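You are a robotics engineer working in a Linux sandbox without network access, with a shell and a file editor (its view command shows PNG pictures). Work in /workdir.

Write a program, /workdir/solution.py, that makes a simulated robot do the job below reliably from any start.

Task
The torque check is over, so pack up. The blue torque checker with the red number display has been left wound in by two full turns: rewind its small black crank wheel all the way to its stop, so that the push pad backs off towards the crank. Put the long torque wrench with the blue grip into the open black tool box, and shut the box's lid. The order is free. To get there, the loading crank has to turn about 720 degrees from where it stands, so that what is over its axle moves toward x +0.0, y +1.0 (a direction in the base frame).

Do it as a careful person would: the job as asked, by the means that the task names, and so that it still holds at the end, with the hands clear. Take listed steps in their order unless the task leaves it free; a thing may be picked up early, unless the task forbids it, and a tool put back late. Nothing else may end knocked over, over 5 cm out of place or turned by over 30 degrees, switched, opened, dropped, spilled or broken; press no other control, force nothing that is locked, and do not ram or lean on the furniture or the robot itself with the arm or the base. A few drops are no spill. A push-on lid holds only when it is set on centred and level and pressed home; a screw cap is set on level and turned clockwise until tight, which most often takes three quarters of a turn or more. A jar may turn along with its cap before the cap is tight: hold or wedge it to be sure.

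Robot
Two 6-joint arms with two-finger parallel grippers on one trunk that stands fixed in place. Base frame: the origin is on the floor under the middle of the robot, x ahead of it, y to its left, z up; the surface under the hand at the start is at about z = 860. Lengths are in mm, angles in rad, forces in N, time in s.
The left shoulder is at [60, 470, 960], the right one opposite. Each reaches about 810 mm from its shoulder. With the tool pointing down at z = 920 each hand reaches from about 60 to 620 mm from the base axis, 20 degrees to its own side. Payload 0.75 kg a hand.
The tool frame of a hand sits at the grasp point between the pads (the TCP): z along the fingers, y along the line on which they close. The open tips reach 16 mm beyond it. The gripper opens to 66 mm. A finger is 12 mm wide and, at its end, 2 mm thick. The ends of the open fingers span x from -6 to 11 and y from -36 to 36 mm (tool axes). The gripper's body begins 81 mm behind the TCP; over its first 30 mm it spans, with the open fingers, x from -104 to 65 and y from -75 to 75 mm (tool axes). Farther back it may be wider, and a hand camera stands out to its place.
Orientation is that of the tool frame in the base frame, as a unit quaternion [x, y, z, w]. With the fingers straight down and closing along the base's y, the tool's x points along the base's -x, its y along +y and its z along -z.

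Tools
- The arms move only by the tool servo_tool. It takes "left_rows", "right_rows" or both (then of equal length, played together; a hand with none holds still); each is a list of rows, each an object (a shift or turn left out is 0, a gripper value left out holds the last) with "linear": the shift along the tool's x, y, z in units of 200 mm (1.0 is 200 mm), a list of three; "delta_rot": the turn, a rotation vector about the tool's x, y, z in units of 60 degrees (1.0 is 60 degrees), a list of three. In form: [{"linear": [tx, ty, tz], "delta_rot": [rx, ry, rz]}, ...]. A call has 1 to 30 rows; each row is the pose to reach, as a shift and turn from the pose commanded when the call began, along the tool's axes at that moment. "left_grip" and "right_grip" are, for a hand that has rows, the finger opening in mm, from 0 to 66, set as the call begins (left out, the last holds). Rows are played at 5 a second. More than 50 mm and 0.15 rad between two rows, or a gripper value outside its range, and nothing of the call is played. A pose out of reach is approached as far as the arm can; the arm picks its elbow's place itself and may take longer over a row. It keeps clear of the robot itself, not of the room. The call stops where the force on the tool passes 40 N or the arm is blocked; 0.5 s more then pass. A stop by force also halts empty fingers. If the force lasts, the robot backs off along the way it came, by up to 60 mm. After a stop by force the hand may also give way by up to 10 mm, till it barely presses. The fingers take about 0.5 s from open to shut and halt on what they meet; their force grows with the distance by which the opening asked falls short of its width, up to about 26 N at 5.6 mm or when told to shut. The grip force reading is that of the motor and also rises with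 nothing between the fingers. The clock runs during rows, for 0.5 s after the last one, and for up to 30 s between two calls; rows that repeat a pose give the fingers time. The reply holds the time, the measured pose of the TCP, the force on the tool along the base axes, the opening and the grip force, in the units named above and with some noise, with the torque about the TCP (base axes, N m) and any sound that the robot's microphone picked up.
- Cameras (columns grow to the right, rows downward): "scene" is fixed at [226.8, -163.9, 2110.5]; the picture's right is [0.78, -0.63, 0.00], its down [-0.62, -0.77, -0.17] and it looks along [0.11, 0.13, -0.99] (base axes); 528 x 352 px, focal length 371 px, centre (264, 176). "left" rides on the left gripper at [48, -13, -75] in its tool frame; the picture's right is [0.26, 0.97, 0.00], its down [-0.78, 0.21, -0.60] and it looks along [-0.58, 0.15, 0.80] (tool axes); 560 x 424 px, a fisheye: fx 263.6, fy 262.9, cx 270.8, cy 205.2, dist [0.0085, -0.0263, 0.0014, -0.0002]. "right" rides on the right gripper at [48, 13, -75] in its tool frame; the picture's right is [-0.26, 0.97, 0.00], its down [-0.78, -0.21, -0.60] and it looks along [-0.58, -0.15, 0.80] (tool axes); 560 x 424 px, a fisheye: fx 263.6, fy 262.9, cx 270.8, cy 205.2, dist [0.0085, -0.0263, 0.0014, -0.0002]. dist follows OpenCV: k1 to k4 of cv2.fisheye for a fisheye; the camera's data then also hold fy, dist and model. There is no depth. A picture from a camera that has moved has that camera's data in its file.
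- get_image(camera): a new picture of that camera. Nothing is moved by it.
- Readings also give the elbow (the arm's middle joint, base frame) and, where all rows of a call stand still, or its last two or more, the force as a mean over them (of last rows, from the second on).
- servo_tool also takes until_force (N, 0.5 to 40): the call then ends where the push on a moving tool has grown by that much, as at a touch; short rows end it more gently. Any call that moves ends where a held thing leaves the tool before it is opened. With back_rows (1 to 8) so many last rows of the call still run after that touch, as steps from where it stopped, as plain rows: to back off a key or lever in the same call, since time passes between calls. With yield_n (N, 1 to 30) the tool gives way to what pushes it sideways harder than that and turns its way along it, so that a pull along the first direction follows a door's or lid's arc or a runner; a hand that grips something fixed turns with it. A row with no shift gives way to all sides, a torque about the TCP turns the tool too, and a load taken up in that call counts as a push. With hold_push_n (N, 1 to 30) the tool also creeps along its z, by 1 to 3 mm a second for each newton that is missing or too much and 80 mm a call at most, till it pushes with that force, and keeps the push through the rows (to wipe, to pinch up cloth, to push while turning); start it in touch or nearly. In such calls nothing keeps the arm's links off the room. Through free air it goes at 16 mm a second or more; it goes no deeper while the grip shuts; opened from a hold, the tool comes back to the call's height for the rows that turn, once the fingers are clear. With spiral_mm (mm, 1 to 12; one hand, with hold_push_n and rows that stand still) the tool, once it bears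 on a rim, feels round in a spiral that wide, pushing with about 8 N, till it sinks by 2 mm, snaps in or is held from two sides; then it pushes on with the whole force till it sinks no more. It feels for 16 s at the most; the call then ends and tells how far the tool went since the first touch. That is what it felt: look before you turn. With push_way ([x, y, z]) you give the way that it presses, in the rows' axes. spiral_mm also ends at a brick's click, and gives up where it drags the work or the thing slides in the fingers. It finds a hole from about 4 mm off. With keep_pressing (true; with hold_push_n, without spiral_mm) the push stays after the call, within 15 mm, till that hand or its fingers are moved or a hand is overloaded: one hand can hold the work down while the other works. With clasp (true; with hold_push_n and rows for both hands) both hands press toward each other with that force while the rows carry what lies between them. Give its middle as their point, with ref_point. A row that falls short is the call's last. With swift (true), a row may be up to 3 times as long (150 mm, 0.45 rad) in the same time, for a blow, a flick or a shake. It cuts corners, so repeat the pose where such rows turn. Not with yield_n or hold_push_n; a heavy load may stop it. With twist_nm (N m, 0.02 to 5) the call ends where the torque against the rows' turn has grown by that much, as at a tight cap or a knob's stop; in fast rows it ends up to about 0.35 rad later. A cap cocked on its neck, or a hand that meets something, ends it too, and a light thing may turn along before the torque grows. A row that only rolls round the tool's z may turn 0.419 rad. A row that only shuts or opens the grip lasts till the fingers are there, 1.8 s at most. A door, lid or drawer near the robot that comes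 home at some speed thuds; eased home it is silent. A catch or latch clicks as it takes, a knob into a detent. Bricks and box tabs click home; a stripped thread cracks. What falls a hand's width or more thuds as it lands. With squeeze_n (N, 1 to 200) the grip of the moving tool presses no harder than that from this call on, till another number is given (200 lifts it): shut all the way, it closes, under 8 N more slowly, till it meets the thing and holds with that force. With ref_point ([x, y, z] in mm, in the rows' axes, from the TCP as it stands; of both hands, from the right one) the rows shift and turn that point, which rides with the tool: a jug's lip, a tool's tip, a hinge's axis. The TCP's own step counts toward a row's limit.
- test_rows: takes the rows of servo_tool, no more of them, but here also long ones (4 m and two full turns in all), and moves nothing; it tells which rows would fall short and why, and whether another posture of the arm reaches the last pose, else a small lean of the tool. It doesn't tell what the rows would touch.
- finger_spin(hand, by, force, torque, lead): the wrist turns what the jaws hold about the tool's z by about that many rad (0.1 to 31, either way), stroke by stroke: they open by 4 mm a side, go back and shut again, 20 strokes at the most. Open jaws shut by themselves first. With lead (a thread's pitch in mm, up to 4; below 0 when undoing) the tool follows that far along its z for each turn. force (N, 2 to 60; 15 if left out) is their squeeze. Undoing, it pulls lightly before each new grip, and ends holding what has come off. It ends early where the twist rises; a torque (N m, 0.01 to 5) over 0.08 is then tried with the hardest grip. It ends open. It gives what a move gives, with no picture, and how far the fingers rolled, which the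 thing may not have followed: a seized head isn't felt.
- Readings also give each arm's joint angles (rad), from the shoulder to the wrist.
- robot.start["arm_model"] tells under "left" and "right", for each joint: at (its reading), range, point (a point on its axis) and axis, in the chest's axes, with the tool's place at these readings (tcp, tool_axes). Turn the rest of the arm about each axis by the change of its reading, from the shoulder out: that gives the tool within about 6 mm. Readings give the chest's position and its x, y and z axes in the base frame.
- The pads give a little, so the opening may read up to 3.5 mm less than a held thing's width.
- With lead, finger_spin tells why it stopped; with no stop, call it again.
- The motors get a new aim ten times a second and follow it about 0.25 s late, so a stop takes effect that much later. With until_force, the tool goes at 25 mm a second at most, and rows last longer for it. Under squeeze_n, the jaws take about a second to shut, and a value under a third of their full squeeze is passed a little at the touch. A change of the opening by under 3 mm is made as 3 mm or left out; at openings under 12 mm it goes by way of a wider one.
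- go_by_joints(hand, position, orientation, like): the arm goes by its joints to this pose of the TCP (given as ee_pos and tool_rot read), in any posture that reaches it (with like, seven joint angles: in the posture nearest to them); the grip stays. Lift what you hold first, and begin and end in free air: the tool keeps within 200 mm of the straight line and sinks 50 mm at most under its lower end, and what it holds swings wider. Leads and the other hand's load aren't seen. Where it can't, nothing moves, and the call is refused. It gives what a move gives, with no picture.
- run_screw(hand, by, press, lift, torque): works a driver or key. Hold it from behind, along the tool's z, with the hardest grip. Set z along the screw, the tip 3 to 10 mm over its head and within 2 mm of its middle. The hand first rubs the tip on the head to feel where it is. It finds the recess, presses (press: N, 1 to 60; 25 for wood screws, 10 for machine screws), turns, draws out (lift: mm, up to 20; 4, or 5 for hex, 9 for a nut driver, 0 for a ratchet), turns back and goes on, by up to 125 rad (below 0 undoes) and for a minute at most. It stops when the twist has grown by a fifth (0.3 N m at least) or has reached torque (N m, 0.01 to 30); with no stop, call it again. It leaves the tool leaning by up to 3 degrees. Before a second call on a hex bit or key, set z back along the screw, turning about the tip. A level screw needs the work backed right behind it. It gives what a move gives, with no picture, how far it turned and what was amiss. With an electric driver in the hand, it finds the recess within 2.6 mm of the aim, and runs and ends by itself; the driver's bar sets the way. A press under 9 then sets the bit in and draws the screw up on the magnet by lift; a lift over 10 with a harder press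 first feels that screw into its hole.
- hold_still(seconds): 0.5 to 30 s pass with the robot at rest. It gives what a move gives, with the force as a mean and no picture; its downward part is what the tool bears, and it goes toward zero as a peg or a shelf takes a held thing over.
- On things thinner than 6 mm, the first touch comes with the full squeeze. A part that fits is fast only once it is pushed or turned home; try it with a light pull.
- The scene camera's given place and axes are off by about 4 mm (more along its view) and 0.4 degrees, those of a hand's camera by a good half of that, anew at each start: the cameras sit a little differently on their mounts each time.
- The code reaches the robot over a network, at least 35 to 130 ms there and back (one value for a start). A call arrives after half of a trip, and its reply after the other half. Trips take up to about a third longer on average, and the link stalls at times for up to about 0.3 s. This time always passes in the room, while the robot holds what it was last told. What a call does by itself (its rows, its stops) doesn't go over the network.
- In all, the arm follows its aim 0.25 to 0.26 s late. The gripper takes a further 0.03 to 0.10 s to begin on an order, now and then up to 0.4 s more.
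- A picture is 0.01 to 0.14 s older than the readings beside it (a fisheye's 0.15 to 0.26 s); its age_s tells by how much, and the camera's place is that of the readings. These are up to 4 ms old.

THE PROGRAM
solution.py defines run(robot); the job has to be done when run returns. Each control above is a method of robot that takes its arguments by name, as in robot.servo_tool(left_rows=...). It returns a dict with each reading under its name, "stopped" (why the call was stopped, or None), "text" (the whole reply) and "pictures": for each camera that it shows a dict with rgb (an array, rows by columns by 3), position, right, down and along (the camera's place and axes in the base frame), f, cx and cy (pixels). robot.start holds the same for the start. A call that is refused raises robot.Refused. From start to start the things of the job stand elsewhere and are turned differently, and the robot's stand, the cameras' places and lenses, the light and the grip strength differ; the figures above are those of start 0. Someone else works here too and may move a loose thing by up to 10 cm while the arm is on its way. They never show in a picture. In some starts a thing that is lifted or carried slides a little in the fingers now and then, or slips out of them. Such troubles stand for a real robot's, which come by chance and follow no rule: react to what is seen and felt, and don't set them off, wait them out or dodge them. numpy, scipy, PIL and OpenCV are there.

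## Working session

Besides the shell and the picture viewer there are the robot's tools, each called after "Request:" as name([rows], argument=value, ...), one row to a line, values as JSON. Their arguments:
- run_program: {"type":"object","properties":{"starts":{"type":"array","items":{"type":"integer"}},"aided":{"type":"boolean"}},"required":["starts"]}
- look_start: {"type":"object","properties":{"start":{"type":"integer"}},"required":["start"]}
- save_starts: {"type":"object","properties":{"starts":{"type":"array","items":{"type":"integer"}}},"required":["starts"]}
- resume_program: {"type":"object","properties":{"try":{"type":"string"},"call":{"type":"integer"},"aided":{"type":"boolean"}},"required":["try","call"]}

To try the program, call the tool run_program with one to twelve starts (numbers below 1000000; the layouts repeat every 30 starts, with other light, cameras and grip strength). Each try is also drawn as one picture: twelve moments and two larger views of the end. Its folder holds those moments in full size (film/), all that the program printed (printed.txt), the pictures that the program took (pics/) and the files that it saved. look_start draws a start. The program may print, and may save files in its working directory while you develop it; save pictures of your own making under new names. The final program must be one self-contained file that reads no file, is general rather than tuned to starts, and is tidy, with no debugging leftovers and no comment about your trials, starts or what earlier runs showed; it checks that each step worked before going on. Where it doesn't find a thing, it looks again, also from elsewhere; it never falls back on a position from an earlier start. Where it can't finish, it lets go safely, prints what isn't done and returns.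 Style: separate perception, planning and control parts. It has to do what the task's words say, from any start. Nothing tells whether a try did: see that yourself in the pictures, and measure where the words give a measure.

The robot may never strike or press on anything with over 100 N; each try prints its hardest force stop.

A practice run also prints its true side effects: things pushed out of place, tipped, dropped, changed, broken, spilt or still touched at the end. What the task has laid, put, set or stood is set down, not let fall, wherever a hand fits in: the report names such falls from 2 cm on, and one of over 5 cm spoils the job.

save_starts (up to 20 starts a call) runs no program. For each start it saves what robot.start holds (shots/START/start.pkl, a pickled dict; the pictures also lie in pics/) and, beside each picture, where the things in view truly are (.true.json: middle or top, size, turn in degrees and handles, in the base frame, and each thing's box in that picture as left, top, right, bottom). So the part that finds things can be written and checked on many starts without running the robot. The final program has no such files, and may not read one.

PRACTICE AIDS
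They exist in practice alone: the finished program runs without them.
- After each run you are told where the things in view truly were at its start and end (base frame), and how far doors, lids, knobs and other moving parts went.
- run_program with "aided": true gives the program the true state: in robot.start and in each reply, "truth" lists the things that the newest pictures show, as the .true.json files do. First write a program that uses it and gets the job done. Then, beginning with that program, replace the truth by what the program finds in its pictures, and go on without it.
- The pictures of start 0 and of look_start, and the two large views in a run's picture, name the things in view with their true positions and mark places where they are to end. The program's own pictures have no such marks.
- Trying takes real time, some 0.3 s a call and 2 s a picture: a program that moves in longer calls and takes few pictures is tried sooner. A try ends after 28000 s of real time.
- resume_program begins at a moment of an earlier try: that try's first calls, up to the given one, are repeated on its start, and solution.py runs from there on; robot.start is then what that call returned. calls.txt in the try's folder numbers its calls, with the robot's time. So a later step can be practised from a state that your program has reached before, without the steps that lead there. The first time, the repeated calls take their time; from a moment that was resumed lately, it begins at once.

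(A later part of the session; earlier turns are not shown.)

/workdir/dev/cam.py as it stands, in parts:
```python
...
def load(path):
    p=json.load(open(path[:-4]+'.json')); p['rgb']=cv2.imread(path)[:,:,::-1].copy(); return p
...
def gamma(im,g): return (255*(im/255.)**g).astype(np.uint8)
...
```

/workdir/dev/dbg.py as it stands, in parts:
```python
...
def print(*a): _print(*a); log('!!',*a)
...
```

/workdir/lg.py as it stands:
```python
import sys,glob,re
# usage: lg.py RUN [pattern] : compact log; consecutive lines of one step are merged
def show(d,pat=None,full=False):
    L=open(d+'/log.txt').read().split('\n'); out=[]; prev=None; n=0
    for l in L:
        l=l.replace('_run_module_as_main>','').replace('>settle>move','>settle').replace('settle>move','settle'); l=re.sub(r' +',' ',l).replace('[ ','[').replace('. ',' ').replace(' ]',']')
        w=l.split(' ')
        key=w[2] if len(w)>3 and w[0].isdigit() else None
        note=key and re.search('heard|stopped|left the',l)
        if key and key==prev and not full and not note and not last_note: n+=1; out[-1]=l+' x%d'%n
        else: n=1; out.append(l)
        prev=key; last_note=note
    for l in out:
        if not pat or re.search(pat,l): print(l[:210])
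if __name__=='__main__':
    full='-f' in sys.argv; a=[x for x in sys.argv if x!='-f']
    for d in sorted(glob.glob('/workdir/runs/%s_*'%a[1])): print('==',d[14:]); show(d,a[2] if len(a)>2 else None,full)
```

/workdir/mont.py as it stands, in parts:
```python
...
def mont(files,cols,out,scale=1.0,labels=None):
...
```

Request:
run_program(starts=[4,5,6,7,11,19], aided=true)

```text
start 4: the program ran to its end; ended at 403 s after 251 calls; force stops 0; side effects: none; picture: runs/017_start4/film.png
truly, at the start (base frame, mm): loading crank middle [558.0, 270.0, 919.0], turned to 720.0 degrees (shut 0.0, open 1080.0); torque wrench middle [472.0, -353.0, 873.0], turned 179.0 degrees; tool box middle [440.0, 9.0, 921.0], turned 91.0 degrees; tool box lid middle [265.0, 6.0, 1077.0], turned to 105.0 degrees (shut 0.0, open 105.0); tool battery middle [600.0, -476.0, 892.0], turned -90.0 degrees
truly, at the end (base frame, mm): loading crank middle [558.0, 270.0, 919.0], turned to 0.0 degrees (shut 0.0, open 1080.0); torque wrench middle [473.0, -357.0, 873.0], turned 178.0 degrees; tool box middle [440.0, 9.0, 921.0], turned 91.0 degrees; tool box lid middle [265.0, 6.0, 1077.0], turned to 105.0 degrees (shut 0.0, open 105.0); tool battery middle [600.0, -476.0, 892.0], turned -90.0 degrees; torque checker screw nut middle [619.0, 270.0, 919.0], slid to 0.0 (shut -1.0, open 37.0)
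truly, parts that move: loading crank turns from 0 (shut) to 1080 (open) degrees: 720 at the start, -0 to 720 on the way, 0 at the end; tool box lid turns from 0 (shut) to 105 (open) degrees: 105 at the start, 105 to 105 on the way, 105 at the end; battery charger power switch turns from 0 (shut) to 90 (open) degrees: 0 at the start, 0 to 0 on the way, 0 at the end; thirty millimetre black bolt drawer slides from 0 (shut) to 126 (open) mm: 0 at the start, 0 to 0 on the way, 0 at the end; twelve millimetre brass bolt drawer slides from 0 (shut) to 126 (open) mm: 0 at the start, 0 to 0 on the way, 0 at the end; torque checker push pad slides from 0 (shut) to 26 (open) mm: -0 at the start, -0 to -0 on the way, -0 at the end; torque checker screw nut slides from -1 (shut) to 37 (open) mm: 8.2 at the start, -0 to 8.2 on the way, 0 at the end
the right arm was stopped: stopped in row 5 (right hand): the held thing left the tool; the commanded pose is now the measured one
the right arm was stopped: stopped in row 7 (right hand): the held thing left the tool; the commanded pose is now the measured one
True

start 5: the program ran to its end; ended at 459 s after 276 calls; force stops 0; side effects: none; picture: runs/017_start5/film.png
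truly, at the start (base frame, mm): loading crank middle [558.0, 420.0, 919.0], turned to 720.0 degrees (shut 0.0, open 1080.0); torque wrench middle [514.0, -233.0, 873.0], turned -168.0 degrees; tool box middle [464.0, 134.0, 921.0], turned -103.0 degrees; tool box lid middle [634.0, 94.0, 1077.0], turned to 105.0 degrees (shut 0.0, open 105.0); tool battery middle [600.0, -341.0, 892.0], turned -90.0 degrees; red rag middle [503.0, -701.0, 861.0], its own corners [[374.0, -638.0, 861.0], [436.0, -825.0, 862.0], [625.0, -763.0, 861.0], [563.0, -576.0, 861.0]], 100% lying open; torque checker push pad middle [674.0, 420.0, 919.0], slid to -0.0 (shut 0.0, open 26.0)
truly, at the end (base frame, mm): loading crank middle [558.0, 420.0, 919.0], turned to 0.0 degrees (shut 0.0, open 1080.0); torque wrench middle [492.0, -182.0, 873.0], turned -167.0 degrees; tool box middle [464.0, 134.0, 921.0], turned -103.0 degrees; tool box lid middle [634.0, 94.0, 1077.0], turned to 105.0 degrees (shut 0.0, open 105.0); torque checker screw nut middle [619.0, 420.0, 919.0], slid to 0.0 (shut -1.0, open 37.0); tool battery middle [600.0, -341.0, 892.0], turned -90.0 degrees; torque checker push pad middle [650.0, 420.0, 919.0], slid to -0.0 (shut 0.0, open 26.0); red rag middle [503.0, -701.0, 861.0], its own corners [[374.0, -638.0, 861.0], [436.0, -825.0, 862.0], [625.0, -763.0, 861.0], [563.0, -576.0, 861.0]], 100% lying open
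truly, parts that move: loading crank turns from 0 (shut) to 1080 (open) degrees: 720 at the start, -0 to 720 on the way, 0 at the end; tool box lid turns from 0 (shut) to 105 (open) degrees: 105 at the start, 105 to 105 on the way, 105 at the end; torque checker push pad slides from 0 (shut) to 26 (open) mm: -0 at the start, -0 to -0 on the way, -0 at the end; thirty millimetre black bolt drawer slides from 0 (shut) to 126 (open) mm: 0 at the start, 0 to 0 on the way, 0 at the end; twelve millimetre black bolt drawer slides from 0 (shut) to 126 (open) mm: 0 at the start, 0 to 0 on the way, 0 at the end; twelve millimetre brass bolt drawer slides from 0 (shut) to 126 (open) mm: 0 at the start, 0 to 0 on the way, 0 at the end; thirty millimetre stainless bolt drawer slides from 0 (shut) to 126 (open) mm: 0 at the start, 0 to 0 on the way, 0 at the end; battery charger power switch turns from 0 (shut) to 90 (open) degrees: 0 at the start, 0 to 0 on the way, 0 at the end
True

start 6: the program ran to its end; ended at 456 s after 286 calls; force stops 0; side effects: none; picture: runs/017_start6/film.png
truly, at the start (base frame, mm): loading crank middle [508.0, 420.0, 919.0], turned to 720.0 degrees (shut 0.0, open 1080.0); torque wrench middle [480.0, -184.0, 873.0], turned -176.0 degrees; tool box middle [404.0, 151.0, 921.0], turned -101.0 degrees; tool box lid middle [575.0, 118.0, 1077.0], turned to 105.0 degrees (shut 0.0, open 105.0); torque checker push pad middle [624.0, 420.0, 919.0], slid to -0.0 (shut 0.0, open 26.0); red rag middle [453.0, -701.0, 861.0], its own corners [[324.0, -638.0, 861.0], [386.0, -825.0, 862.0], [575.0, -763.0, 861.0], [513.0, -576.0, 861.0]], 100% lying open; tool battery middle [550.0, -281.0, 892.0], turned -90.0 degrees
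truly, at the end (base frame, mm): loading crank middle [508.0, 420.0, 919.0], turned to -0.0 degrees (shut 0.0, open 1080.0); torque wrench middle [482.0, -169.0, 873.0], turned -176.0 degrees; tool box middle [404.0, 151.0, 921.0], turned -101.0 degrees; tool box lid middle [575.0, 118.0, 1077.0], turned to 105.0 degrees (shut 0.0, open 105.0); torque checker screw nut middle [568.0, 420.0, 919.0], slid to -0.0 (shut -1.0, open 37.0); torque checker push pad middle [600.0, 420.0, 919.0], slid to -0.0 (shut 0.0, open 26.0); red rag middle [453.0, -701.0, 861.0], its own corners [[324.0, -638.0, 861.0], [386.0, -825.0, 862.0], [575.0, -763.0, 861.0], [513.0, -576.0, 861.0]], 100% lying open; tool battery middle [550.0, -281.0, 892.0], turned -90.0 degrees
truly, parts that move: loading crank turns from 0 (shut) to 1080 (open) degrees: 720 at the start, -0 to 720 on the way, -0 at the end; tool box lid turns from 0 (shut) to 105 (open) degrees: 105 at the start, 105 to 105 on the way, 105 at the end; torque checker push pad slides from 0 (shut) to 26 (open) mm: -0 at the start, -0 to -0 on the way, -0 at the end; thirty millimetre black bolt drawer slides from 0 (shut) to 126 (open) mm: 0 at the start, 0 to 0 on the way, 0 at the end; twelve millimetre black bolt drawer slides from 0 (shut) to 126 (open) mm: 0 at the start, 0 to 0 on the way, 0 at the end; twelve millimetre brass bolt drawer slides from 0 (shut) to 126 (open) mm: 0 at the start, 0 to 0 on the way, 0 at the end; battery charger power switch turns from 0 (shut) to 90 (open) degrees: 0 at the start, 0 to 0 on the way, 0 at the end; thirty millimetre stainless bolt drawer slides from 0 (shut) to 126 (open) mm: 0 at the start, 0 to 0 on the way, 0 at the end
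True

start 7: the program ran to its end; ended at 432 s after 284 calls; force stops 0; side effects: none; picture: runs/017_start7/film.png
truly, at the start (base frame, mm): loading crank middle [508.0, 420.0, 919.0], turned to 720.0 degrees (shut 0.0, open 1080.0); torque wrench middle [465.0, -382.0, 873.0], turned 166.0 degrees; tool box middle [395.0, -60.0, 921.0], turned -97.0 degrees; tool box lid middle [568.0, -81.0, 1077.0], turned to 105.0 degrees (shut 0.0, open 105.0); tool battery middle [550.0, -490.0, 892.0], turned -90.0 degrees; torque checker push pad middle [624.0, 420.0, 919.0], slid to -0.0 (shut 0.0, open 26.0); red rag middle [453.0, -701.0, 861.0], its own corners [[324.0, -638.0, 861.0], [386.0, -825.0, 862.0], [575.0, -763.0, 861.0], [513.0, -576.0, 861.0]], 100% lying open
truly, at the end (base frame, mm): loading crank middle [508.0, 420.0, 919.0], turned to 0.0 degrees (shut 0.0, open 1080.0); torque wrench middle [457.0, -391.0, 873.0], turned 165.0 degrees; tool box middle [395.0, -60.0, 921.0], turned -97.0 degrees; tool box lid middle [568.0, -81.0, 1077.0], turned to 105.0 degrees (shut 0.0, open 105.0); torque checker screw nut middle [569.0, 420.0, 919.0], slid to 0.0 (shut -1.0, open 37.0); tool battery middle [550.0, -490.0, 892.0], turned -90.0 degrees; torque checker push pad middle [600.0, 420.0, 919.0], slid to -0.0 (shut 0.0, open 26.0); red rag middle [453.0, -701.0, 861.0], its own corners [[324.0, -638.0, 861.0], [386.0, -825.0, 862.0], [575.0, -763.0, 861.0], [513.0, -576.0, 861.0]], 100% lying open
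truly, parts that move: loading crank turns from 0 (shut) to 1080 (open) degrees: 720 at the start, -0 to 720 on the way, 0 at the end; tool box lid turns from 0 (shut) to 105 (open) degrees: 105 at the start, 105 to 105 on the way, 105 at the end; torque checker push pad slides from 0 (shut) to 26 (open) mm: -0 at the start, -0 to -0 on the way, -0 at the end; thirty millimetre black bolt drawer slides from 0 (shut) to 126 (open) mm: 0 at the start, 0 to 0 on the way, 0 at the end; twelve millimetre black bolt drawer slides from 0 (shut) to 126 (open) mm: 0 at the start, 0 to 0 on the way, 0 at the end; thirty-five millimetre black bolt drawer slides from 0 (shut) to 126 (open) mm: 0 at the start, 0 to 0 on the way, 0 at the end; sixteen millimetre black bolt drawer slides from 0 (shut) to 126 (open) mm: 0 at the start, 0 to 0 on the way, 0 at the end; twelve millimetre brass bolt drawer slides from 0 (shut) to 126 (open) mm: 0 at the start, 0 to 0 on the way, 0 at the end
True

start 11: the program ran to its end; ended at 393 s after 243 calls; force stops 1, the hardest at 45 N; side effects: none; picture: runs/017_start11/film.png
truly, at the start (base frame, mm): loading crank middle [458.0, 420.0, 919.0], turned to 720.0 degrees (shut 0.0, open 1080.0); torque wrench middle [399.0, -293.0, 873.0], turned 100.0 degrees; tool box middle [319.0, 112.0, 921.0], turned 89.0 degrees; tool box lid middle [144.0, 114.0, 1077.0], turned to 105.0 degrees (shut 0.0, open 105.0); torque checker push pad middle [574.0, 420.0, 919.0], slid to -0.0 (shut 0.0, open 26.0); tool battery middle [500.0, -308.0, 892.0], turned -90.0 degrees; red rag middle [403.0, -701.0, 861.0], its own corners [[274.0, -638.0, 861.0], [336.0, -825.0, 862.0], [525.0, -763.0, 861.0], [463.0, -576.0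, 861.0]], 100% lying open
truly, at the end (base frame, mm): loading crank middle [458.0, 420.0, 919.0], turned to -0.0 degrees (shut 0.0, open 1080.0); torque wrench middle [377.0, -300.0, 874.0], turned 94.0 degrees; tool box middle [319.0, 112.0, 921.0], turned 89.0 degrees; tool box lid middle [144.0, 114.0, 1077.0], turned to 105.0 degrees (shut 0.0, open 105.0); torque checker screw nut middle [518.0, 420.0, 919.0], slid to -0.0 (shut -1.0, open 37.0); torque checker push pad middle [550.0, 420.0, 919.0], slid to -0.0 (shut 0.0, open 26.0); tool battery middle [500.0, -308.0, 892.0], turned -90.0 degrees; red rag middle [403.0, -701.0, 861.0], its own corners [[274.0, -638.0, 861.0], [336.0, -825.0, 862.0], [525.0, -763.0, 861.0], [463.0, -576.0, 861.0]], 100% lying open
truly, parts that move: loading crank turns from 0 (shut) to 1080 (open) degrees: 720 at the start, -0 to 720 on the way, -0 at the end; tool box lid turns from 0 (shut) to 105 (open) degrees: 105 at the start, 105 to 105 on the way, 105 at the end; torque checker push pad slides from 0 (shut) to 26 (open) mm: -0 at the start, -0 to -0 on the way, -0 at the end; battery charger power switch turns from 0 (shut) to 90 (open) degrees: 0 at the start, 0 to 0 on the way, 0 at the end; thirty millimetre black bolt drawer slides from 0 (shut) to 126 (open) mm: 0 at the start, 0 to 0 on the way, 0 at the end; twelve millimetre black bolt drawer slides from 0 (shut) to 126 (open) mm: 0 at the start, 0 to 0 on the way, 0 at the end; twelve millimetre brass bolt drawer slides from 0 (shut) to 126 (open) mm: 0 at the start, 0 to 0 on the way, 0 at the end; thirty millimetre stainless bolt drawer slides from 0 (shut) to 126 (open) mm: 0 at the start, 0 to 0 on the way, 0 at the end
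the right arm was stopped: stopped in row 6 (right hand): the held thing left the tool; the commanded pose is now the measured one
the right arm was stopped: stopped in row 10 (right hand): the held thing left the tool; the commanded pose is now the measured one
True

start 19: the program ran to its end; ended at 458 s after 290 calls; force stops 3, the hardest at 50 N; side effects: none; picture: runs/017_start19/film.png
truly, at the start (base frame, mm): loading crank middle [508.0, 420.0, 919.0], turned to 720.0 degrees (shut 0.0, open 1080.0); torque wrench middle [442.0, -371.0, 873.0], turned -5.0 degrees; tool box middle [415.0, -48.0, 921.0], turned -90.0 degrees; tool box lid middle [590.0, -48.0, 1077.0], turned to 105.0 degrees (shut 0.0, open 105.0); tool battery middle [550.0, -468.0, 892.0], turned -90.0 degrees; torque checker push pad middle [624.0, 420.0, 919.0], slid to -0.0 (shut 0.0, open 26.0); red rag middle [453.0, -701.0, 861.0], its own corners [[324.0, -638.0, 861.0], [386.0, -825.0, 862.0], [575.0, -763.0, 861.0], [513.0, -576.0, 861.0]], 100% lying open
truly, at the end (base frame, mm): loading crank middle [508.0, 420.0, 919.0], turned to -0.0 degrees (shut 0.0, open 1080.0); torque wrench middle [503.0, -398.0, 873.0], turned -16.0 degrees; tool box middle [415.0, -48.0, 921.0], turned -90.0 degrees; tool box lid middle [590.0, -48.0, 1077.0], turned to 105.0 degrees (shut 0.0, open 105.0); torque checker screw nut middle [568.0, 420.0, 919.0], slid to -0.0 (shut -1.0, open 37.0); tool battery middle [552.0, -475.0, 892.0], turned -85.0 degrees; torque checker push pad middle [600.0, 420.0, 919.0], slid to -0.0 (shut 0.0, open 26.0); red rag middle [453.0, -701.0, 861.0], its own corners [[324.0, -638.0, 861.0], [386.0, -825.0, 862.0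], [575.0, -763.0, 861.0], [513.0, -576.0, 861.0]], 100% lying open
truly, parts that move: loading crank turns from 0 (shut) to 1080 (open) degrees: 720 at the start, -0 to 720 on the way, -0 at the end; tool box lid turns from 0 (shut) to 105 (open) degrees: 105 at the start, 105 to 105 on the way, 105 at the end; torque checker push pad slides from 0 (shut) to 26 (open) mm: -0 at the start, -0 to -0 on the way, -0 at the end; thirty millimetre black bolt drawer slides from 0 (shut) to 126 (open) mm: 0 at the start, 0 to 0 on the way, 0 at the end; thirty-five millimetre black bolt drawer slides from 0 (shut) to 126 (open) mm: 0 at the start, 0 to 0 on the way, 0 at the end; twelve millimetre black bolt drawer slides from 0 (shut) to 126 (open) mm: 0 at the start, 0 to 0 on the way, 0 at the end; twelve millimetre brass bolt drawer slides from 0 (shut) to 126 (open) mm: 0 at the start, 0 to 0 on the way, 0 at the end; sixteen millimetre black bolt drawer slides from 0 (shut) to 126 (open) mm: 0 at the start, 0 to 0 on the way, 0 at the end
True
```

```bash
cd /workdir && python lg.py 017 'drive|sight_crank|!!' | awk '/==/{p=($2=="017_start5"||$2=="017_start4")} p' | cut -c1-130 | sed 's/true.*w1/w1/' | head -44; python lg.py 017 'stopped|heard' | cut -c1-190
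```

```text
== 017_start4
!! the right arm was stopped: stopped in row 5 (right hand): the held thing left the tool; the commanded pose is now the measured 
!! the right arm was stopped: stopped in row 7 (right hand): the held thing left the tool; the commanded pose is now the measured 
 # sight_crank [576.6 269.7 917.3] a0 w174 q0.64 [576.57 269.72 917.31 -0.01 -0.08 0.1 0.05]
184 l stroke>drive 3 [536.3 287.7 912.9] o0.0 F [7 1 9] e1.28 C131.7 peg[-20.6 9.4 8.8] x6
 # sight_crank [573.7 270 921] a116 w178 q0.64 [573.67 269.99 920.98 -0.01 -0.07 0.08 0.02]
215 l stroke>drive 3 [566.3 309.3 917.2] o13.4 F [2 4 13] e1.12 C251.3 peg[40.7 40.6 60.3] x7
 # sight_crank [572.1 270.1 920.7] a-106 w178 q0.63 [572.1 270.06 920.75 -0.01 -0.07 0.08 0.03]
247 l stroke>drive 3 [565.8 312.3 917.5] o13.4 F [2 4 11] e1.13 C369.5 peg[48 39.6 2.6] x7
 # sight_crank [571.7 269.6 922] a8 w178 q0.62 [571.72 269.61 922.04 -0.01 -0.06 0.07 0.02]
275 l stroke>drive 3 [529.5 285.7 918.3] o0.0 F [2 1 8] e1.31 C473.9 peg[-23.7 2.7 0.5] x6
 # sight_crank [573.5 270.7 920.6] a102 w178 q0.61 [573.47 270.72 920.56 -0.01 -0.07 0.09 0.04]
304 l stroke>drive 3 [566.1 309.8 919.5] o13.4 F [3 3 14] e1.13 C590.2 peg[26.6 41 65.6] x6
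 # sight_crank [573.1 270.5 919.8] a-128 w177 q0.63 [573.14 270.49 919.77 -0.01 -0.07 0.09 0.04]
334 l stroke>drive 3 [565.9 309.6 918.9] o13.6 F [4 2 15] e1.13 C706.8 peg[54.2 39.9 12.6] x6
 # sight_crank [573.1 270.2 920.3] a-16 w177 q0.62 [573.13 270.21 920.35 -0.01 -0.07 0.09 0.03]
362 l stroke>drive 3 [566.1 305.7 939.1] o14.0 F [7 -3 27] e1.12 C720.0 peg[32.8 39 18] x5
 # sight_crank [571.9 270 919.8] a-2 w178 q0.63 [571.9 270.01 919.81 -0.01 -0.07 0.08 0.02]
388 l stroke>drive 3 [524.6 262.4 971.4] o0.0 F [22 -24 15] e1.24 C720.0 peg[-21.1 -1.7 8.6] x5
 # sight_crank [574.2 270.8 920.1] a0 w177 q0.63 [574.24 270.77 920.13 -0.01 -0.07 0.08 0.03]
!! True
== 017_start5
 # sight_crank [567.3 416.4 911.4] a0 w185 q0.49 [567.29 416.35 911.42 -0.02 0.07 0.05 -0.05]
201 l stroke>drive 3 [526.6 436.1 915.7] o0.0 F [4 0 10] e1.26 C92.2 peg[-18.4 0 -4.9] x5
 # sight_crank [565.6 415.5 911.4] a112 w175 q0.51 [565.64 415.53 911.39 -0.02 0.07 0.05 -0.05]
231 l stroke>drive 3 [557.6 453.1 923.4] o13.0 F [6 -1 13] e1.07 C209.5 peg[34.6 29.7 53.3] x6
 # sight_crank [565.6 415.8 911.1] a-150 w181 q0.48 [565.56 415.77 911.08 -0.02 0.07 0.05 -0.06]
265 l stroke>drive 3 [557.6 454.3 923.3] o13.0 F [4 -1 10] e1.07 C327.1 peg[58.2 28.5 -1.1] x6
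 # sight_crank [565.2 415.9 911.1] a-32 w181 q0.48 [565.21 415.86 911.09 -0.02 0.07 0.05 -0.06]
295 l stroke>drive 3 [557.6 450.5 923.3] o12.8 F [8 -4 12] e1.07 C371.3 peg[32.4 29.1 -16] x3
 # sight_crank [565.4 415.8 911.5] a10 w175 q0.50 [565.4 415.85 911.54 -0.02 0.07 0.05 -0.06]
323 l stroke>drive 3 [524.4 436.5 915.6] o0.0 F [5 1 10] e1.27 C452.4 peg[-18 -2.2 -4.8] x5
 # sight_crank [566.5 416.1 911.5] a110 w184 q0.48 [566.5 416.11 911.45 -0.02 0.07 0.05 -0.06]
353 l stroke>drive 3 [557.8 452.9 923.5] o12.8 F [5 -2 13] e1.06 C569.1 peg[34.2 29.5 54.4] x6
 # sight_crank [565.3 415.6 911.4] a-152 w175 q0.49 [565.25 415.58 911.43 -0.02 0.07 0.05 -0.06]
387 l stroke>drive 3 [557.7 454.1 923.5] o12.8 F [7 0 12] e1.07 C685.0 peg[59.1 28.2 -0.4] x6
 # sight_crank [565.1 415.4 911.3] a-32 w172 q0.49 [565.13 415.39 911.34 -0.02 0.08 0.04 -0.06]
419 l stroke>drive 3 [557.6 449.7 925.3] o13.0 F [13 -2 22] e1.08 C720.0 peg[37.9 28.8 -12.8] x4
 # sight_crank [564.9 415.8 911.8] a0 w179 q0.50 [564.94 415.79 911.76 -0.02 0.07 0.05 -0.06]
445 l stroke>drive 3 [521.7 402.5 951.8] o0.0 F [-3 -20 14] e1.22 C720.0 peg[-17.1 -4.4 -5] x4
 # sight_crank [565.5 416.2 911.4] a0 w178 q0.52 [565.46 416.22 911.44 -0.02 0.08 0.05 -0.06]
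!! True
== 017_start11
29 r move 10 [396.4 -283.3 934.5] o0.0 F [-1 1 0] e1.45 W[396, -293, 873] 101/0 B[319, 112] 89 L105.0 stopped in row 6 (right hand): the held thing left the tool; the commanded pose is now t
!! the right arm was stopped: stopped in row 6 (right hand): the held thing left the tool; the commanded pose is now the measured one
111 r move 10 [388.7 -303 979.8] o0.0 F [2 2 0] e1.44 W[367, -302, 874] 97/90 B[319, 112] 89 L105.0 stopped in row 10 (right hand): the held thing left the tool; the commanded pose is now th
!! the right arm was stopped: stopped in row 10 (right hand): the held thing left the tool; the commanded pose is now the measured one
192 l stroke>drive 3 [431.9 434.9 914.5] o0.0 F [-6 1 1] e1.72 C90.9 peg[-18.9 5 -6.6] stopped in row 3 (left hand): the force on the tool passed its limit at 45 N (the readings
== 017_start19
202 l stroke>drive 3 [487.5 437.5 930.8] o0.0 F [-9 1 2] e1.45 C71.2 peg[-16 10.8 -1.4] stopped in row 3 (left hand): the force on the tool passed its limit at 50 N (the readings
226 l stroke>drive 3 [485.6 440.7 925.4] o0.0 F [-9 0 0] e1.47 C82.4 peg[-15.1 8.9 -0.1] stopped in row 3 (left hand): the force on the tool passed its limit at 47 N (the readings
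338 l stroke>drive 3 [486.2 441.2 924.4] o0.0 F [-8 1 0] e1.47 C444.1 peg[-14.6 9.6 -0.1] stopped in row 3 (left hand): the force on the tool passed its limit at 46 N (the readings
== 017_start4
75 r move 10 [436.3 -354.7 934.7] o0.0 F [2 1 2] e1.98 W[471, -360, 873] 179/0 B[440, 9] 91 L105.0 stopped in row 5 (right hand): the held thing left the tool; the commanded pose is now the
!! the right arm was stopped: stopped in row 5 (right hand): the held thing left the tool; the commanded pose is now the measured one
108 r move 10 [477 -359.4 955.3] o0.0 F [0 -1 0] e1.82 W[469, -359, 873] 178/0 B[440, 9] 91 L105.0 stopped in row 7 (right hand): the held thing left the tool; the commanded pose is now the
!! the right arm was stopped: stopped in row 7 (right hand): the held thing left the tool; the commanded pose is now the measured one
== 017_start5
== 017_start6
== 017_start7
```

```bash
cd /workdir && python lg.py 017 | awk '/==/{p=($2=="017_start19")} p' | grep -v 'find_box\|find_checker\|relax\|go_home' | head -64 | cut -c1-150 | sed 's/ B\[.*L105.0//'
```

```text
== 017_start19
 # find_wrench [447.5 -369.5 873] -4.2 w82 q0.49 w0 q0.00 
 # plan_pick 22 right z[0.41 0 -0.91] x[-0.9 0 -0.4]
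7 r take>grip 4 [300.7 -470.8 1158.8] o49.9 F [-2 1 -2] e1.39 W[442, -371, 873] -5/0
10 r take>travel>travel 11 [455.7 -371 983.9] o49.9 F [1 0 7] e1.73 W[442, -371, 873] -5/0
12 r take>settle 4 [455.7 -370.5 929] o49.9 F [2 0 7] e1.84 W[499, -379, 873] -5/0
 # sight_lying_wrench None w61 q0.37 [44.73 -4.4 0 0.05 -0.02]
13 r take>settle 1 [456.1 -371.5 920.9] o49.9 F [1 1 7] e1.86 W[499, -379, 873] -5/0
14 r take>grip 4 [456.2 -371.3 920.1] o40.0 F [1 1 6] e1.86 W[499, -379, 873] -5/0
16 r take>move 3 [457 -371.7 898.3] o40.0 F [2 -1 8] e1.90 W[499, -379, 873] -5/0
21 r take>touch_down 1 [457.2 -370.9 880.4] o40.3 F [-5 0 20] e1.92 W[499, -379, 873] -5/0 x6
23 r take>grip 4 [457.1 -370.1 880.8] o27.3 F [2 2 -2] e1.92 W[499, -379, 873] -5/0
24 r take>touch_down 1 [458.5 -370.1 880.5] o27.3 F [1 2 14] e1.93 W[499, -379, 873] -5/0
26 r take>grip 4 [458.5 -370.3 880.9] o15.4 F [-4 -3 0] e1.93 W[500, -378, 873] -5/1
31 r move 7 [456.7 -371 898.5] o15.1 F [1 1 5] e1.91 W[497, -379, 887] -7/14 x2
36 r touch_down 1 [460 -370.1 882.9] o15.1 F [-1 0 16] e1.93 W[501, -379, 874] -7/11 x6
38 r grip 4 [460.6 -370.8 883.4] o50.2 F [-1 0 -3] e1.93 W[501, -382, 873] -7/0
41 r move 9 [458.5 -369.2 992.5] o50.2 F [0 0 -8] e1.74 W[501, -382, 873] -7/0
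 # find_wrench [504.1 -383.2 873] -9.1 w82 q0.53 w0 q0.00 
 # plan_pick 21 right z[0.53 0 -0.85] x[-0.8 0 -0.5]
51 r take>grip 4 [298.6 -470.1 1163.7] o50.2 F [4 2 -3] e1.38 W[501, -382, 873] -7/0
54 r take>travel>travel 12 [532 -387.7 986] o50.2 F [2 0 6] e1.57 W[501, -382, 873] -7/0
55 r take>settle 4 [532.7 -386.9 931.4] o50.2 F [2 -1 7] e1.67 W[501, -382, 873] -7/0
 # sight_lying_wrench [504.3 -381.7 873] -7.8 w50 q0.48 [3.97 1.45 0 0.02 0.19]
57 r take>settle 1 [532.6 -385.9 920.7] o50.2 F [3 0 7] e1.69 W[501, -382, 873] -7/0
58 r take>grip 4 [532.4 -385.6 919.7] o40.3 F [2 1 6] e1.69 W[501, -382, 873] -7/0
60 r take>move 3 [532.7 -385.6 898.6] o40.3 F [2 0 6] e1.72 W[501, -382, 873] -7/0
64 r take>touch_down 1 [533.8 -385 880.9] o40.3 F [-3 3 18] e1.74 W[501, -382, 873] -7/0 x6
67 r take>grip 4 [533.9 -384.7 881.5] o27.0 F [-3 0 -1] e1.74 W[501, -382, 873] -7/0
68 r take>touch_down 1 [534.5 -385 881.1] o27.3 F [-1 1 12] e1.74 W[501, -382, 873] -7/0
70 r take>grip 4 [534.2 -385.7 881.5] o15.7 F [-6 -3 -1] e1.74 W[500, -386, 873] -9/1
75 r move 7 [532.6 -385.2 897.7] o15.1 F [3 2 4] e1.72 W[499, -383, 886] -11/14 x2
80 r touch_down 1 [535.9 -385.7 883.5] o15.1 F [-1 0 12] e1.74 W[502, -384, 874] -11/12 x6
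83 r grip 4 [536.1 -385.2 884] o50.2 F [-3 -1 -1] e1.74 W[501, -387, 873] -11/0
85 r move 9 [534.8 -385.2 990.3] o50.2 F [0 0 -9] e1.56 W[501, -387, 873] -11/0
 # find_wrench [505.4 -388.1 873] -12.7 w82 q0.53 w0 q0.00 
 # plan_pick 21 right z[0.53 0 -0.85] x[-0.8 0 -0.5]
96 r take>grip 4 [298.4 -470.1 1165.8] o50.2 F [2 1 -4] e1.37 W[501, -387, 873] -11/0
99 r take>travel>travel 12 [493 -385.1 985.8] o50.2 F [2 -1 7] e1.70 W[501, -387, 873] -11/0
100 r take>settle 4 [494.2 -384.6 932.1] o50.2 F [2 1 6] e1.80 W[501, -387, 873] -11/0
 # sight_lying_wrench [505.6 -386.9 873] -9.8 w58 q0.46 [4.5 1.18 0 0.05 0.15]
101 r take>settle 1 [494.8 -385.4 921.7] o50.2 F [2 2 6] e1.83 W[501, -387, 873] -11/0
103 r take>grip 4 [494.2 -385.5 920.8] o40.3 F [-2 0 3] e1.83 W[501, -387, 873] -11/0
104 r take>move 3 [495.1 -385.9 898.4] o40.3 F [2 1 6] e1.86 W[501, -387, 873] -11/0
109 r take>touch_down 1 [495.7 -384.9 880.7] o40.6 F [-6 2 20] e1.88 W[501, -387, 873] -11/0 x6
111 r take>grip 4 [496.1 -385 881.4] o27.3 F [-3 -2 0] e1.88 W[501, -387, 873] -11/0
112 r take>touch_down 1 [497.1 -384.9 880.8] o27.5 F [-1 2 13] e1.88 W[501, -387, 873] -11/0
115 r take>grip 4 [497 -384.5 881] o15.4 F [-2 -2 0] e1.88 W[500, -391, 873] -11/0
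120 r move 7 [494.5 -385.7 896.7] o15.4 F [2 2 2] e1.86 W[498, -392, 889] -11/0 x2
124 r touch_down 1 [498.3 -385.5 880.5] o15.4 F [1 0 12] e1.89 W[501, -392, 873] -11/0 x6
127 r grip 4 [498.8 -385.9 881.4] o50.5 F [-2 -2 0] e1.89 W[502, -392, 873] -11/0
129 r move 10 [497.5 -384.8 990.7] o50.5 F [1 0 -10] e1.70 W[502, -392, 873] -11/0
 # find_wrench [506 -393.6 873] -13.0 w82 q0.53 w0 q0.00 
 # plan_pick 21 right z[0.53 0 -0.85] x[-0.8 0 -0.5]
140 r take>grip 4 [300 -470.3 1163.4] o50.5 F [4 0 -3] e1.38 W[502, -392, 873] -11/0
143 r take>travel>travel 12 [523.8 -398.4 985.7] o50.5 F [1 -1 7] e1.60 W[502, -392, 873] -11/0
144 r take>settle 4 [524.2 -398 930.5] o50.5 F [2 0 7] e1.70 W[502, -392, 873] -11/0
 # sight_lying_wrench [506.2 -392.5 873] -11.4 w52 q0.48 [3.34 1.13 0 0.03 0.18]
145 r take>settle 1 [524.3 -396 921.4] o50.5 F [1 3 7] e1.72 W[502, -392, 873] -11/0
147 r take>grip 4 [524.3 -396.2 920.1] o39.4 F [0 2 5] e1.73 W[502, -392, 873] -11/0
148 r take>move 3 [525.3 -397.3 898.3] o39.4 F [2 0 6] e1.75 W[502, -392, 873] -11/0
153 r take>touch_down 1 [525.9 -396.4 880.9] o40.0 F [-3 1 17] e1.77 W[502, -392, 873] -11/0 x6
155 r take>grip 4 [526.1 -397.1 881.8] o26.7 F [-4 -2 -1] e1.77 W[502, -392, 873] -11/0
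156 r take>touch_down 1 [527.7 -397 880.9] o26.7 F [-1 3 12] e1.77 W[502, -392, 873] -11/0
```

```bash
cd /workdir && for s in 4 11 7 5 6; do echo == $s; python lg.py 017 -f | awk -v n=017_start$s '/==/{p=($2==n)} p' | grep 'plan_pick\|sight_lying\|r move\|take>grip.*o1[0-9]\|find_wrench' | grep -v 'o5[0-9]\|o49\|move 7' | cut -c1-130 | sed 's/ B\[.*L105.0//; s/w0 q0.00//'; done
```

```text
== 4
 # find_wrench [464 -352.3 873] 179.7 w82 q0.60  
 # plan_pick 12 right z[-0.53 0.07 -0.84] x[0.8 0 -0.5]
 # sight_lying_wrench [464 -353.3 873] 179.3 w56 q0.39 [-6.2 1.04 0 -0.01 -0.01]
27 r take>grip 4 [452.9 -351.1 880.6] o15.5 F [1 -1 0] e2.02 W[472, -355, 873] 179/0
30 r move 10 [451.8 -351.1 984.5] o15.5 F [2 1 -16] e1.84 W[469, -355, 976] 179/1
 # find_wrench [467 -354.1 873] 178.6 w82 q0.62  
 # plan_pick 12 right z[-0.53 0.07 -0.84] x[0.8 0 -0.5]
 # sight_lying_wrench [467 -354.7 873] 178.8 w58 q0.40 [-2.98 0.56 0 0 -0.01]
72 r take>grip 4 [435.7 -354 880.3] o15.5 F [0 2 0] e2.06 W[473, -358, 873] 179/1
75 r move 10 [436.3 -354.7 934.7] o0.0 F [2 1 2] e1.98 W[471, -360, 873] 179/0 stopped in row 5 (right hand): 
 # find_wrench [464.5 -359.3 873] 179.0 w82 q0.61  
 # plan_pick 12 right z[-0.53 0.07 -0.84] x[0.8 0 -0.5]
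 # sight_lying_wrench None w59 q0.37 [-38.27 4.38 0 -0.01 -0.08]
105 r take>grip 4 [475.9 -359.1 881] o15.5 F [1 1 0] e1.93 W[472, -362, 873] 178/0
108 r move 10 [477 -359.4 955.3] o0.0 F [0 -1 0] e1.82 W[469, -359, 873] 178/0 stopped in row 7 (right hand): 
 # find_wrench [462.8 -358.5 873] 178.4 w82 q0.60  
 # plan_pick 11 right z[-0.53 0.07 -0.84] x[0.8 0 -0.5]
 # sight_lying_wrench [462.7 -359.6 873] 178.6 w56 q0.43 [-4.23 1.1 0 0 -0.01]
138 r take>grip 4 [441.5 -355.2 880] o15.5 F [-6 -2 0] e2.06 W[469, -360, 873] 178/1
141 r move 10 [440.4 -355.8 982.7] o15.3 F [3 0 -16] e1.87 W[466, -360, 969] 177/16
== 11
 # find_wrench [394.2 -296.5 873] 98.9 w82 q0.53  
 # plan_pick 20 right z[-0.53 0 -0.85] x[0.8 -0 -0.5]
 # sight_lying_wrench [399.1 -295.7 873] 99.5 w51 q0.37 [0.66 -4.97 0 0.01 -0.03]
27 r take>grip 4 [397.3 -283 879.8] o15.2 F [0 2 -1] e1.51 W[399, -293, 873] 100/0
29 r move 10 [396.4 -283.3 934.5] o0.0 F [-1 1 0] e1.45 W[396, -293, 873] 101/0 stopped in row 6 (right hand
 # find_wrench [389.5 -295.6 873] 100.1 w82 q0.55  
 # plan_pick 20 right z[-0.53 0 -0.85] x[0.8 -0 -0.5]
 # sight_lying_wrench None w66 q0.35 [-39.18 -7.33 0 -0.02 -0.11]
61 r take>grip 4 [384.3 -262.3 879.8] o15.2 F [1 4 0] e1.49 W[391, -294, 873] 102/0
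64 r move 10 [382.8 -261.6 983.1] o15.2 F [-1 -1 -13] e1.32 W[388, -293, 971] 100/12
 # find_wrench [385.2 -296.7 873] 98.3 w82 q0.51  
 # plan_pick 20 right z[-0.53 0 -0.85] x[0.8 -0 -0.5]
 # sight_lying_wrench None w60 q0.38 [-46.59 -3.48 0 0.01 -0.14]
108 r take>grip 4 [389 -303.2 879.5] o15.2 F [-2 0 1] e1.60 W[388, -294, 873] 99/0
111 r move 10 [388.7 -303 979.8] o0.0 F [2 2 0] e1.44 W[367, -302, 874] 97/90 stopped in row 10 (right hand)
 # find_wrench [358.4 -308.1 873] 98.3 w80 q0.54  
 # plan_pick 21 right z[0.53 0 -0.85] x[-0.8 0 -0.5]
 # sight_lying_wrench [368 -306.7 873] 93.3 w55 q0.45 [19.24 -9.7 0 -0.09 0.23]
144 r take>grip 4 [371.1 -286.3 879.7] o15.2 F [-1 0 0] e1.95 W[373, -301, 874] 96/90
147 r move 10 [371.8 -288.9 985.5] o15.2 F [0 1 -14] e1.77 W[373, -303, 974] 94/97
149 r move 8 [371.1 -286.8 897.6] o15.2 F [3 -1 5] e1.92 W[372, -302, 890] 94/103
== 7
 # find_wrench [451.7 -375.2 873] 166.7 w82 q0.59  
 # plan_pick 22 right z[-0.14 0 -0.99] x[1 -0 -0.1]
 # sight_lying_wrench [451.3 -377 873] 163.8 w61 q0.53 [-17.07 1.82 0 -0.05 0.02]
26 r take>grip 4 [441.1 -376.8 878.2] o14.0 F [-2 -1 1] e1.77 W[464, -384, 873] 166/0
29 r move 10 [440 -376.1 981.8] o13.7 F [0 1 -14] e1.56 W[461, -383, 966] 166/35
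 # find_wrench [449.9 -377.2 873] 166.5 w82 q0.62  
 # plan_pick 22 right z[-0.14 0 -0.99] x[1 -0 -0.1]
 # sight_lying_wrench [449.1 -380.6 873] 164.1 w65 q0.59 [-17.51 3.42 0 -0.04 0.03]
69 r take>grip 4 [418.4 -372.9 878.3] o14.4 F [12 3 2] e1.86 W[460, -386, 873] 165/0
71 r move 10 [416.4 -372.9 981.4] o14.0 F [1 -1 -14] e1.66 W[458, -386, 975] 165/1
 # find_wrench [446.4 -378.4 873] 165.6 w82 q0.62  
 # plan_pick 22 right z[-0.14 0 -0.99] x[1 -0 -0.1]
 # sight_lying_wrench [446.1 -379.9 873] 162.3 w58 q0.49 [-18.48 1.54 0 -0.06 0.02]
112 r take>grip 4 [453.6 -382.2 878.2] o14.4 F [-2 -1 2] e1.73 W[461, -386, 873] 165/0
115 r move 10 [452.8 -381.1 981.2] o14.0 F [1 1 -14] e1.52 W[460, -385, 976] 164/1
 # find_wrench [444.9 -378.8 873] 164.0 w82 q0.62  
 # plan_pick 22 right z[-0.14 0 -0.99] x[1 -0 -0.1]
 # sight_lying_wrench [444.9 -379 873] 163.1 w52 q0.50 [-17.54 0.17 0 -0.02 0.02]
158 r take>grip 4 [424.3 -376.7 877.6] o14.4 F [-2 -1 0] e1.83 W[459, -389, 873] 164/0
160 r move 10 [422.6 -377.4 980.7] o14.0 F [1 0 -14] e1.63 W[456, -388, 966] 165/23
== 5
 # find_wrench [513 -230.9 873] -166.4 w82 q0.53  
 # plan_pick -4 right z[-0.64 0.07 -0.76] x[0.8 0.1 -0.6]
 # sight_lying_wrench [512.9 -230.3 873] -166.7 w56 q0.43 [-9.06 -0.61 0 -0 -0.01]
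26 r take>grip 4 [502.1 -230.9 879.4] o15.4 F [-2 0 -1] e1.75 W[514, -235, 873] -168/0
28 r move 10 [500.8 -232.2 975.8] o15.4 F [0 0 -16] e1.61 W[513, -234, 970] -168/0
30 r move 8 [499.9 -232.8 893.8] o15.4 F [2 3 3] e1.74 W[512, -237, 888] -168/0
 # find_wrench [514.8 -234.4 873] -167.3 w82 q0.53  
 # plan_pick -4 right z[-0.64 0.07 -0.76] x[0.8 0.1 -0.6]
 # sight_lying_wrench None w37 q0.41 [4.18 -32.5 0 0.08 -0.03]
71 r move 10 [487.3 -239.9 988] o0.0 F [0 -1 -11] e1.68 W[488, -177, 873] -164/0
73 r move 8 [488.1 -239.5 900.3] o0.0 F [2 2 7] e1.80 W[488, -177, 873] -164/0
 # find_wrench [486.3 -173.6 873] -162.9 w82 q0.56  
 # plan_pick -3 right z[-0.64 0.07 -0.76] x[0.8 0.1 -0.6]
 # sight_lying_wrench [487.7 -178.2 873] -162.2 w47 q0.44 [-15.49 4.81 0 0.01 -0.02]
113 r take>grip 4 [495.5 -173.1 879.7] o15.4 F [0 -1 0] e1.64 W[489, -182, 873] -164/0
115 r move 10 [494.2 -173.8 975.7] o15.4 F [0 -1 -16] e1.50 W[487, -181, 969] -164/0
118 r move 8 [493.6 -173.5 894.8] o15.4 F [2 3 2] e1.63 W[487, -182, 888] -164/1
 # find_wrench [488.7 -178.6 873] -163.4 w82 q0.55  
 # plan_pick -3 right z[-0.64 0.07 -0.76] x[0.8 0.1 -0.6]
 # sight_lying_wrench [488.8 -178.8 873] -164.3 w58 q0.44 [-7.93 0.2 0 -0.02 -0.02]
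156 r take>grip 4 [467.5 -184.4 880.1] o15.4 F [-2 -1 0] e1.75 W[490, -185, 873] -164/0
159 r move 10 [467.1 -185.7 976.3] o15.4 F [0 -1 -15] e1.60 W[489, -185, 964] -166/13
161 r move 8 [466.2 -185.3 893.6] o15.1 F [1 3 4] e1.73 W[489, -186, 885] -167/10
== 6
 # find_wrench [476.3 -183.2 873] -174.7 w82 q0.52  
 # plan_pick 11 right z[-0.64 0 -0.77] x[0.8 -0 -0.6]
 # sight_lying_wrench [477.4 -195.3 873] 177.7 w54 q0.39 [5.06 12.13 0 -0.13 -0.22]
31 r take>grip 4 [464.6 -194.4 876] o15.5 F [-6 -5 0] e1.71 W[480, -178, 873] -177/0
34 r move 10 [463.6 -195.5 974] o15.5 F [2 0 -13] e1.56 W[482, -183, 974] -178/1
 # find_wrench [480.4 -176.3 873] -175.3 w82 q0.52  
 # plan_pick 11 right z[-0.64 0 -0.77] x[0.8 -0 -0.6]
 # sight_lying_wrench [481.8 -193.1 873] -179.3 w60 q0.39 [-10.03 16.86 0 -0.07 0.16]
78 r take>grip 4 [450.9 -192.3 876.4] o16.4 F [-3 -1 0] e1.77 W[482, -175, 873] -177/0
81 r move 10 [450 -192.3 976.2] o15.5 F [2 1 -14] e1.63 W[483, -178, 975] -177/1
 # find_wrench [476.7 -172.5 873] -174.4 w82 q0.53  
 # plan_pick 11 right z[-0.64 0 -0.77] x[0.8 -0 -0.6]
 # sight_lying_wrench [478.3 -188.8 873] -179.9 w57 q0.37 [-25.45 16.46 0 -0.1 -0.12]
125 r take>grip 4 [485.2 -188.9 875.7] o15.5 F [-1 -3 0] e1.65 W[481, -174, 873] -176/0
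128 r move 10 [483.3 -189 976.4] o15.5 F [2 1 -13] e1.50 W[482, -177, 976] -177/1
 # find_wrench [479.7 -171.6 873] -174.5 w82 q0.52  
 # plan_pick 11 right z[-0.64 0 -0.77] x[0.8 -0 -0.6]
 # sight_lying_wrench [481.3 -188.2 873] -178.3 w58 q0.39 [-11.7 16.74 0 -0.07 0.17]
172 r take>grip 4 [460.5 -187.6 876.9] o15.5 F [2 2 0] e1.73 W[481, -170, 873] -176/0
174 r move 10 [459.4 -185.7 975.8] o15.5 F [2 1 -14] e1.58 W[483, -172, 972] -177/8
```

```bash
cd /workdir && cat > dev/t_held.py <<'EOF'
from offl import *
import glob
def held(run):
    for f in sorted(glob.glob('/workdir/runs/%s_*/held.pkl'%run)):
        fh=open(f,'rb')
        while True:
            try: yield (f.split('_start')[1].split('/')[0],)+pickle.load(fh)
            except EOFError: break
if __name__=='__main__':
    ims=[];lab=[]
    for s,tag,pic,tool,op,grasp,wr,tr in held('017'):
        if (s,tag) in [('7',('shut',0)),('7',('up',0)),('7',('up',-20)),('6',('shut',0)),('6',('up',10)),('19',('shut',10)),('19',('up',0)),('11',('up',10)),('4',('up',10))]:
            ims.append(gamma(np.ascontiguousarray(pic['rgb'][:,:,::-1]),0.8)); lab.append('%s %s %.0f'%(s,tag,tr['tilt']))
    print(tr)
    mont(ims,3,'/workdir/v/a.png',0.8,lab)
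EOF
cd dev && python t_held.py
```

```text
{'name': 'torque wrench', 'centre': [456.0, -388.0, 966.0], 'size': [332.0, 30.0, 26.0], 'yaw': 165.0, 'tilt': 23, 'foot_top_z': [889.0, 1044.0]}
```

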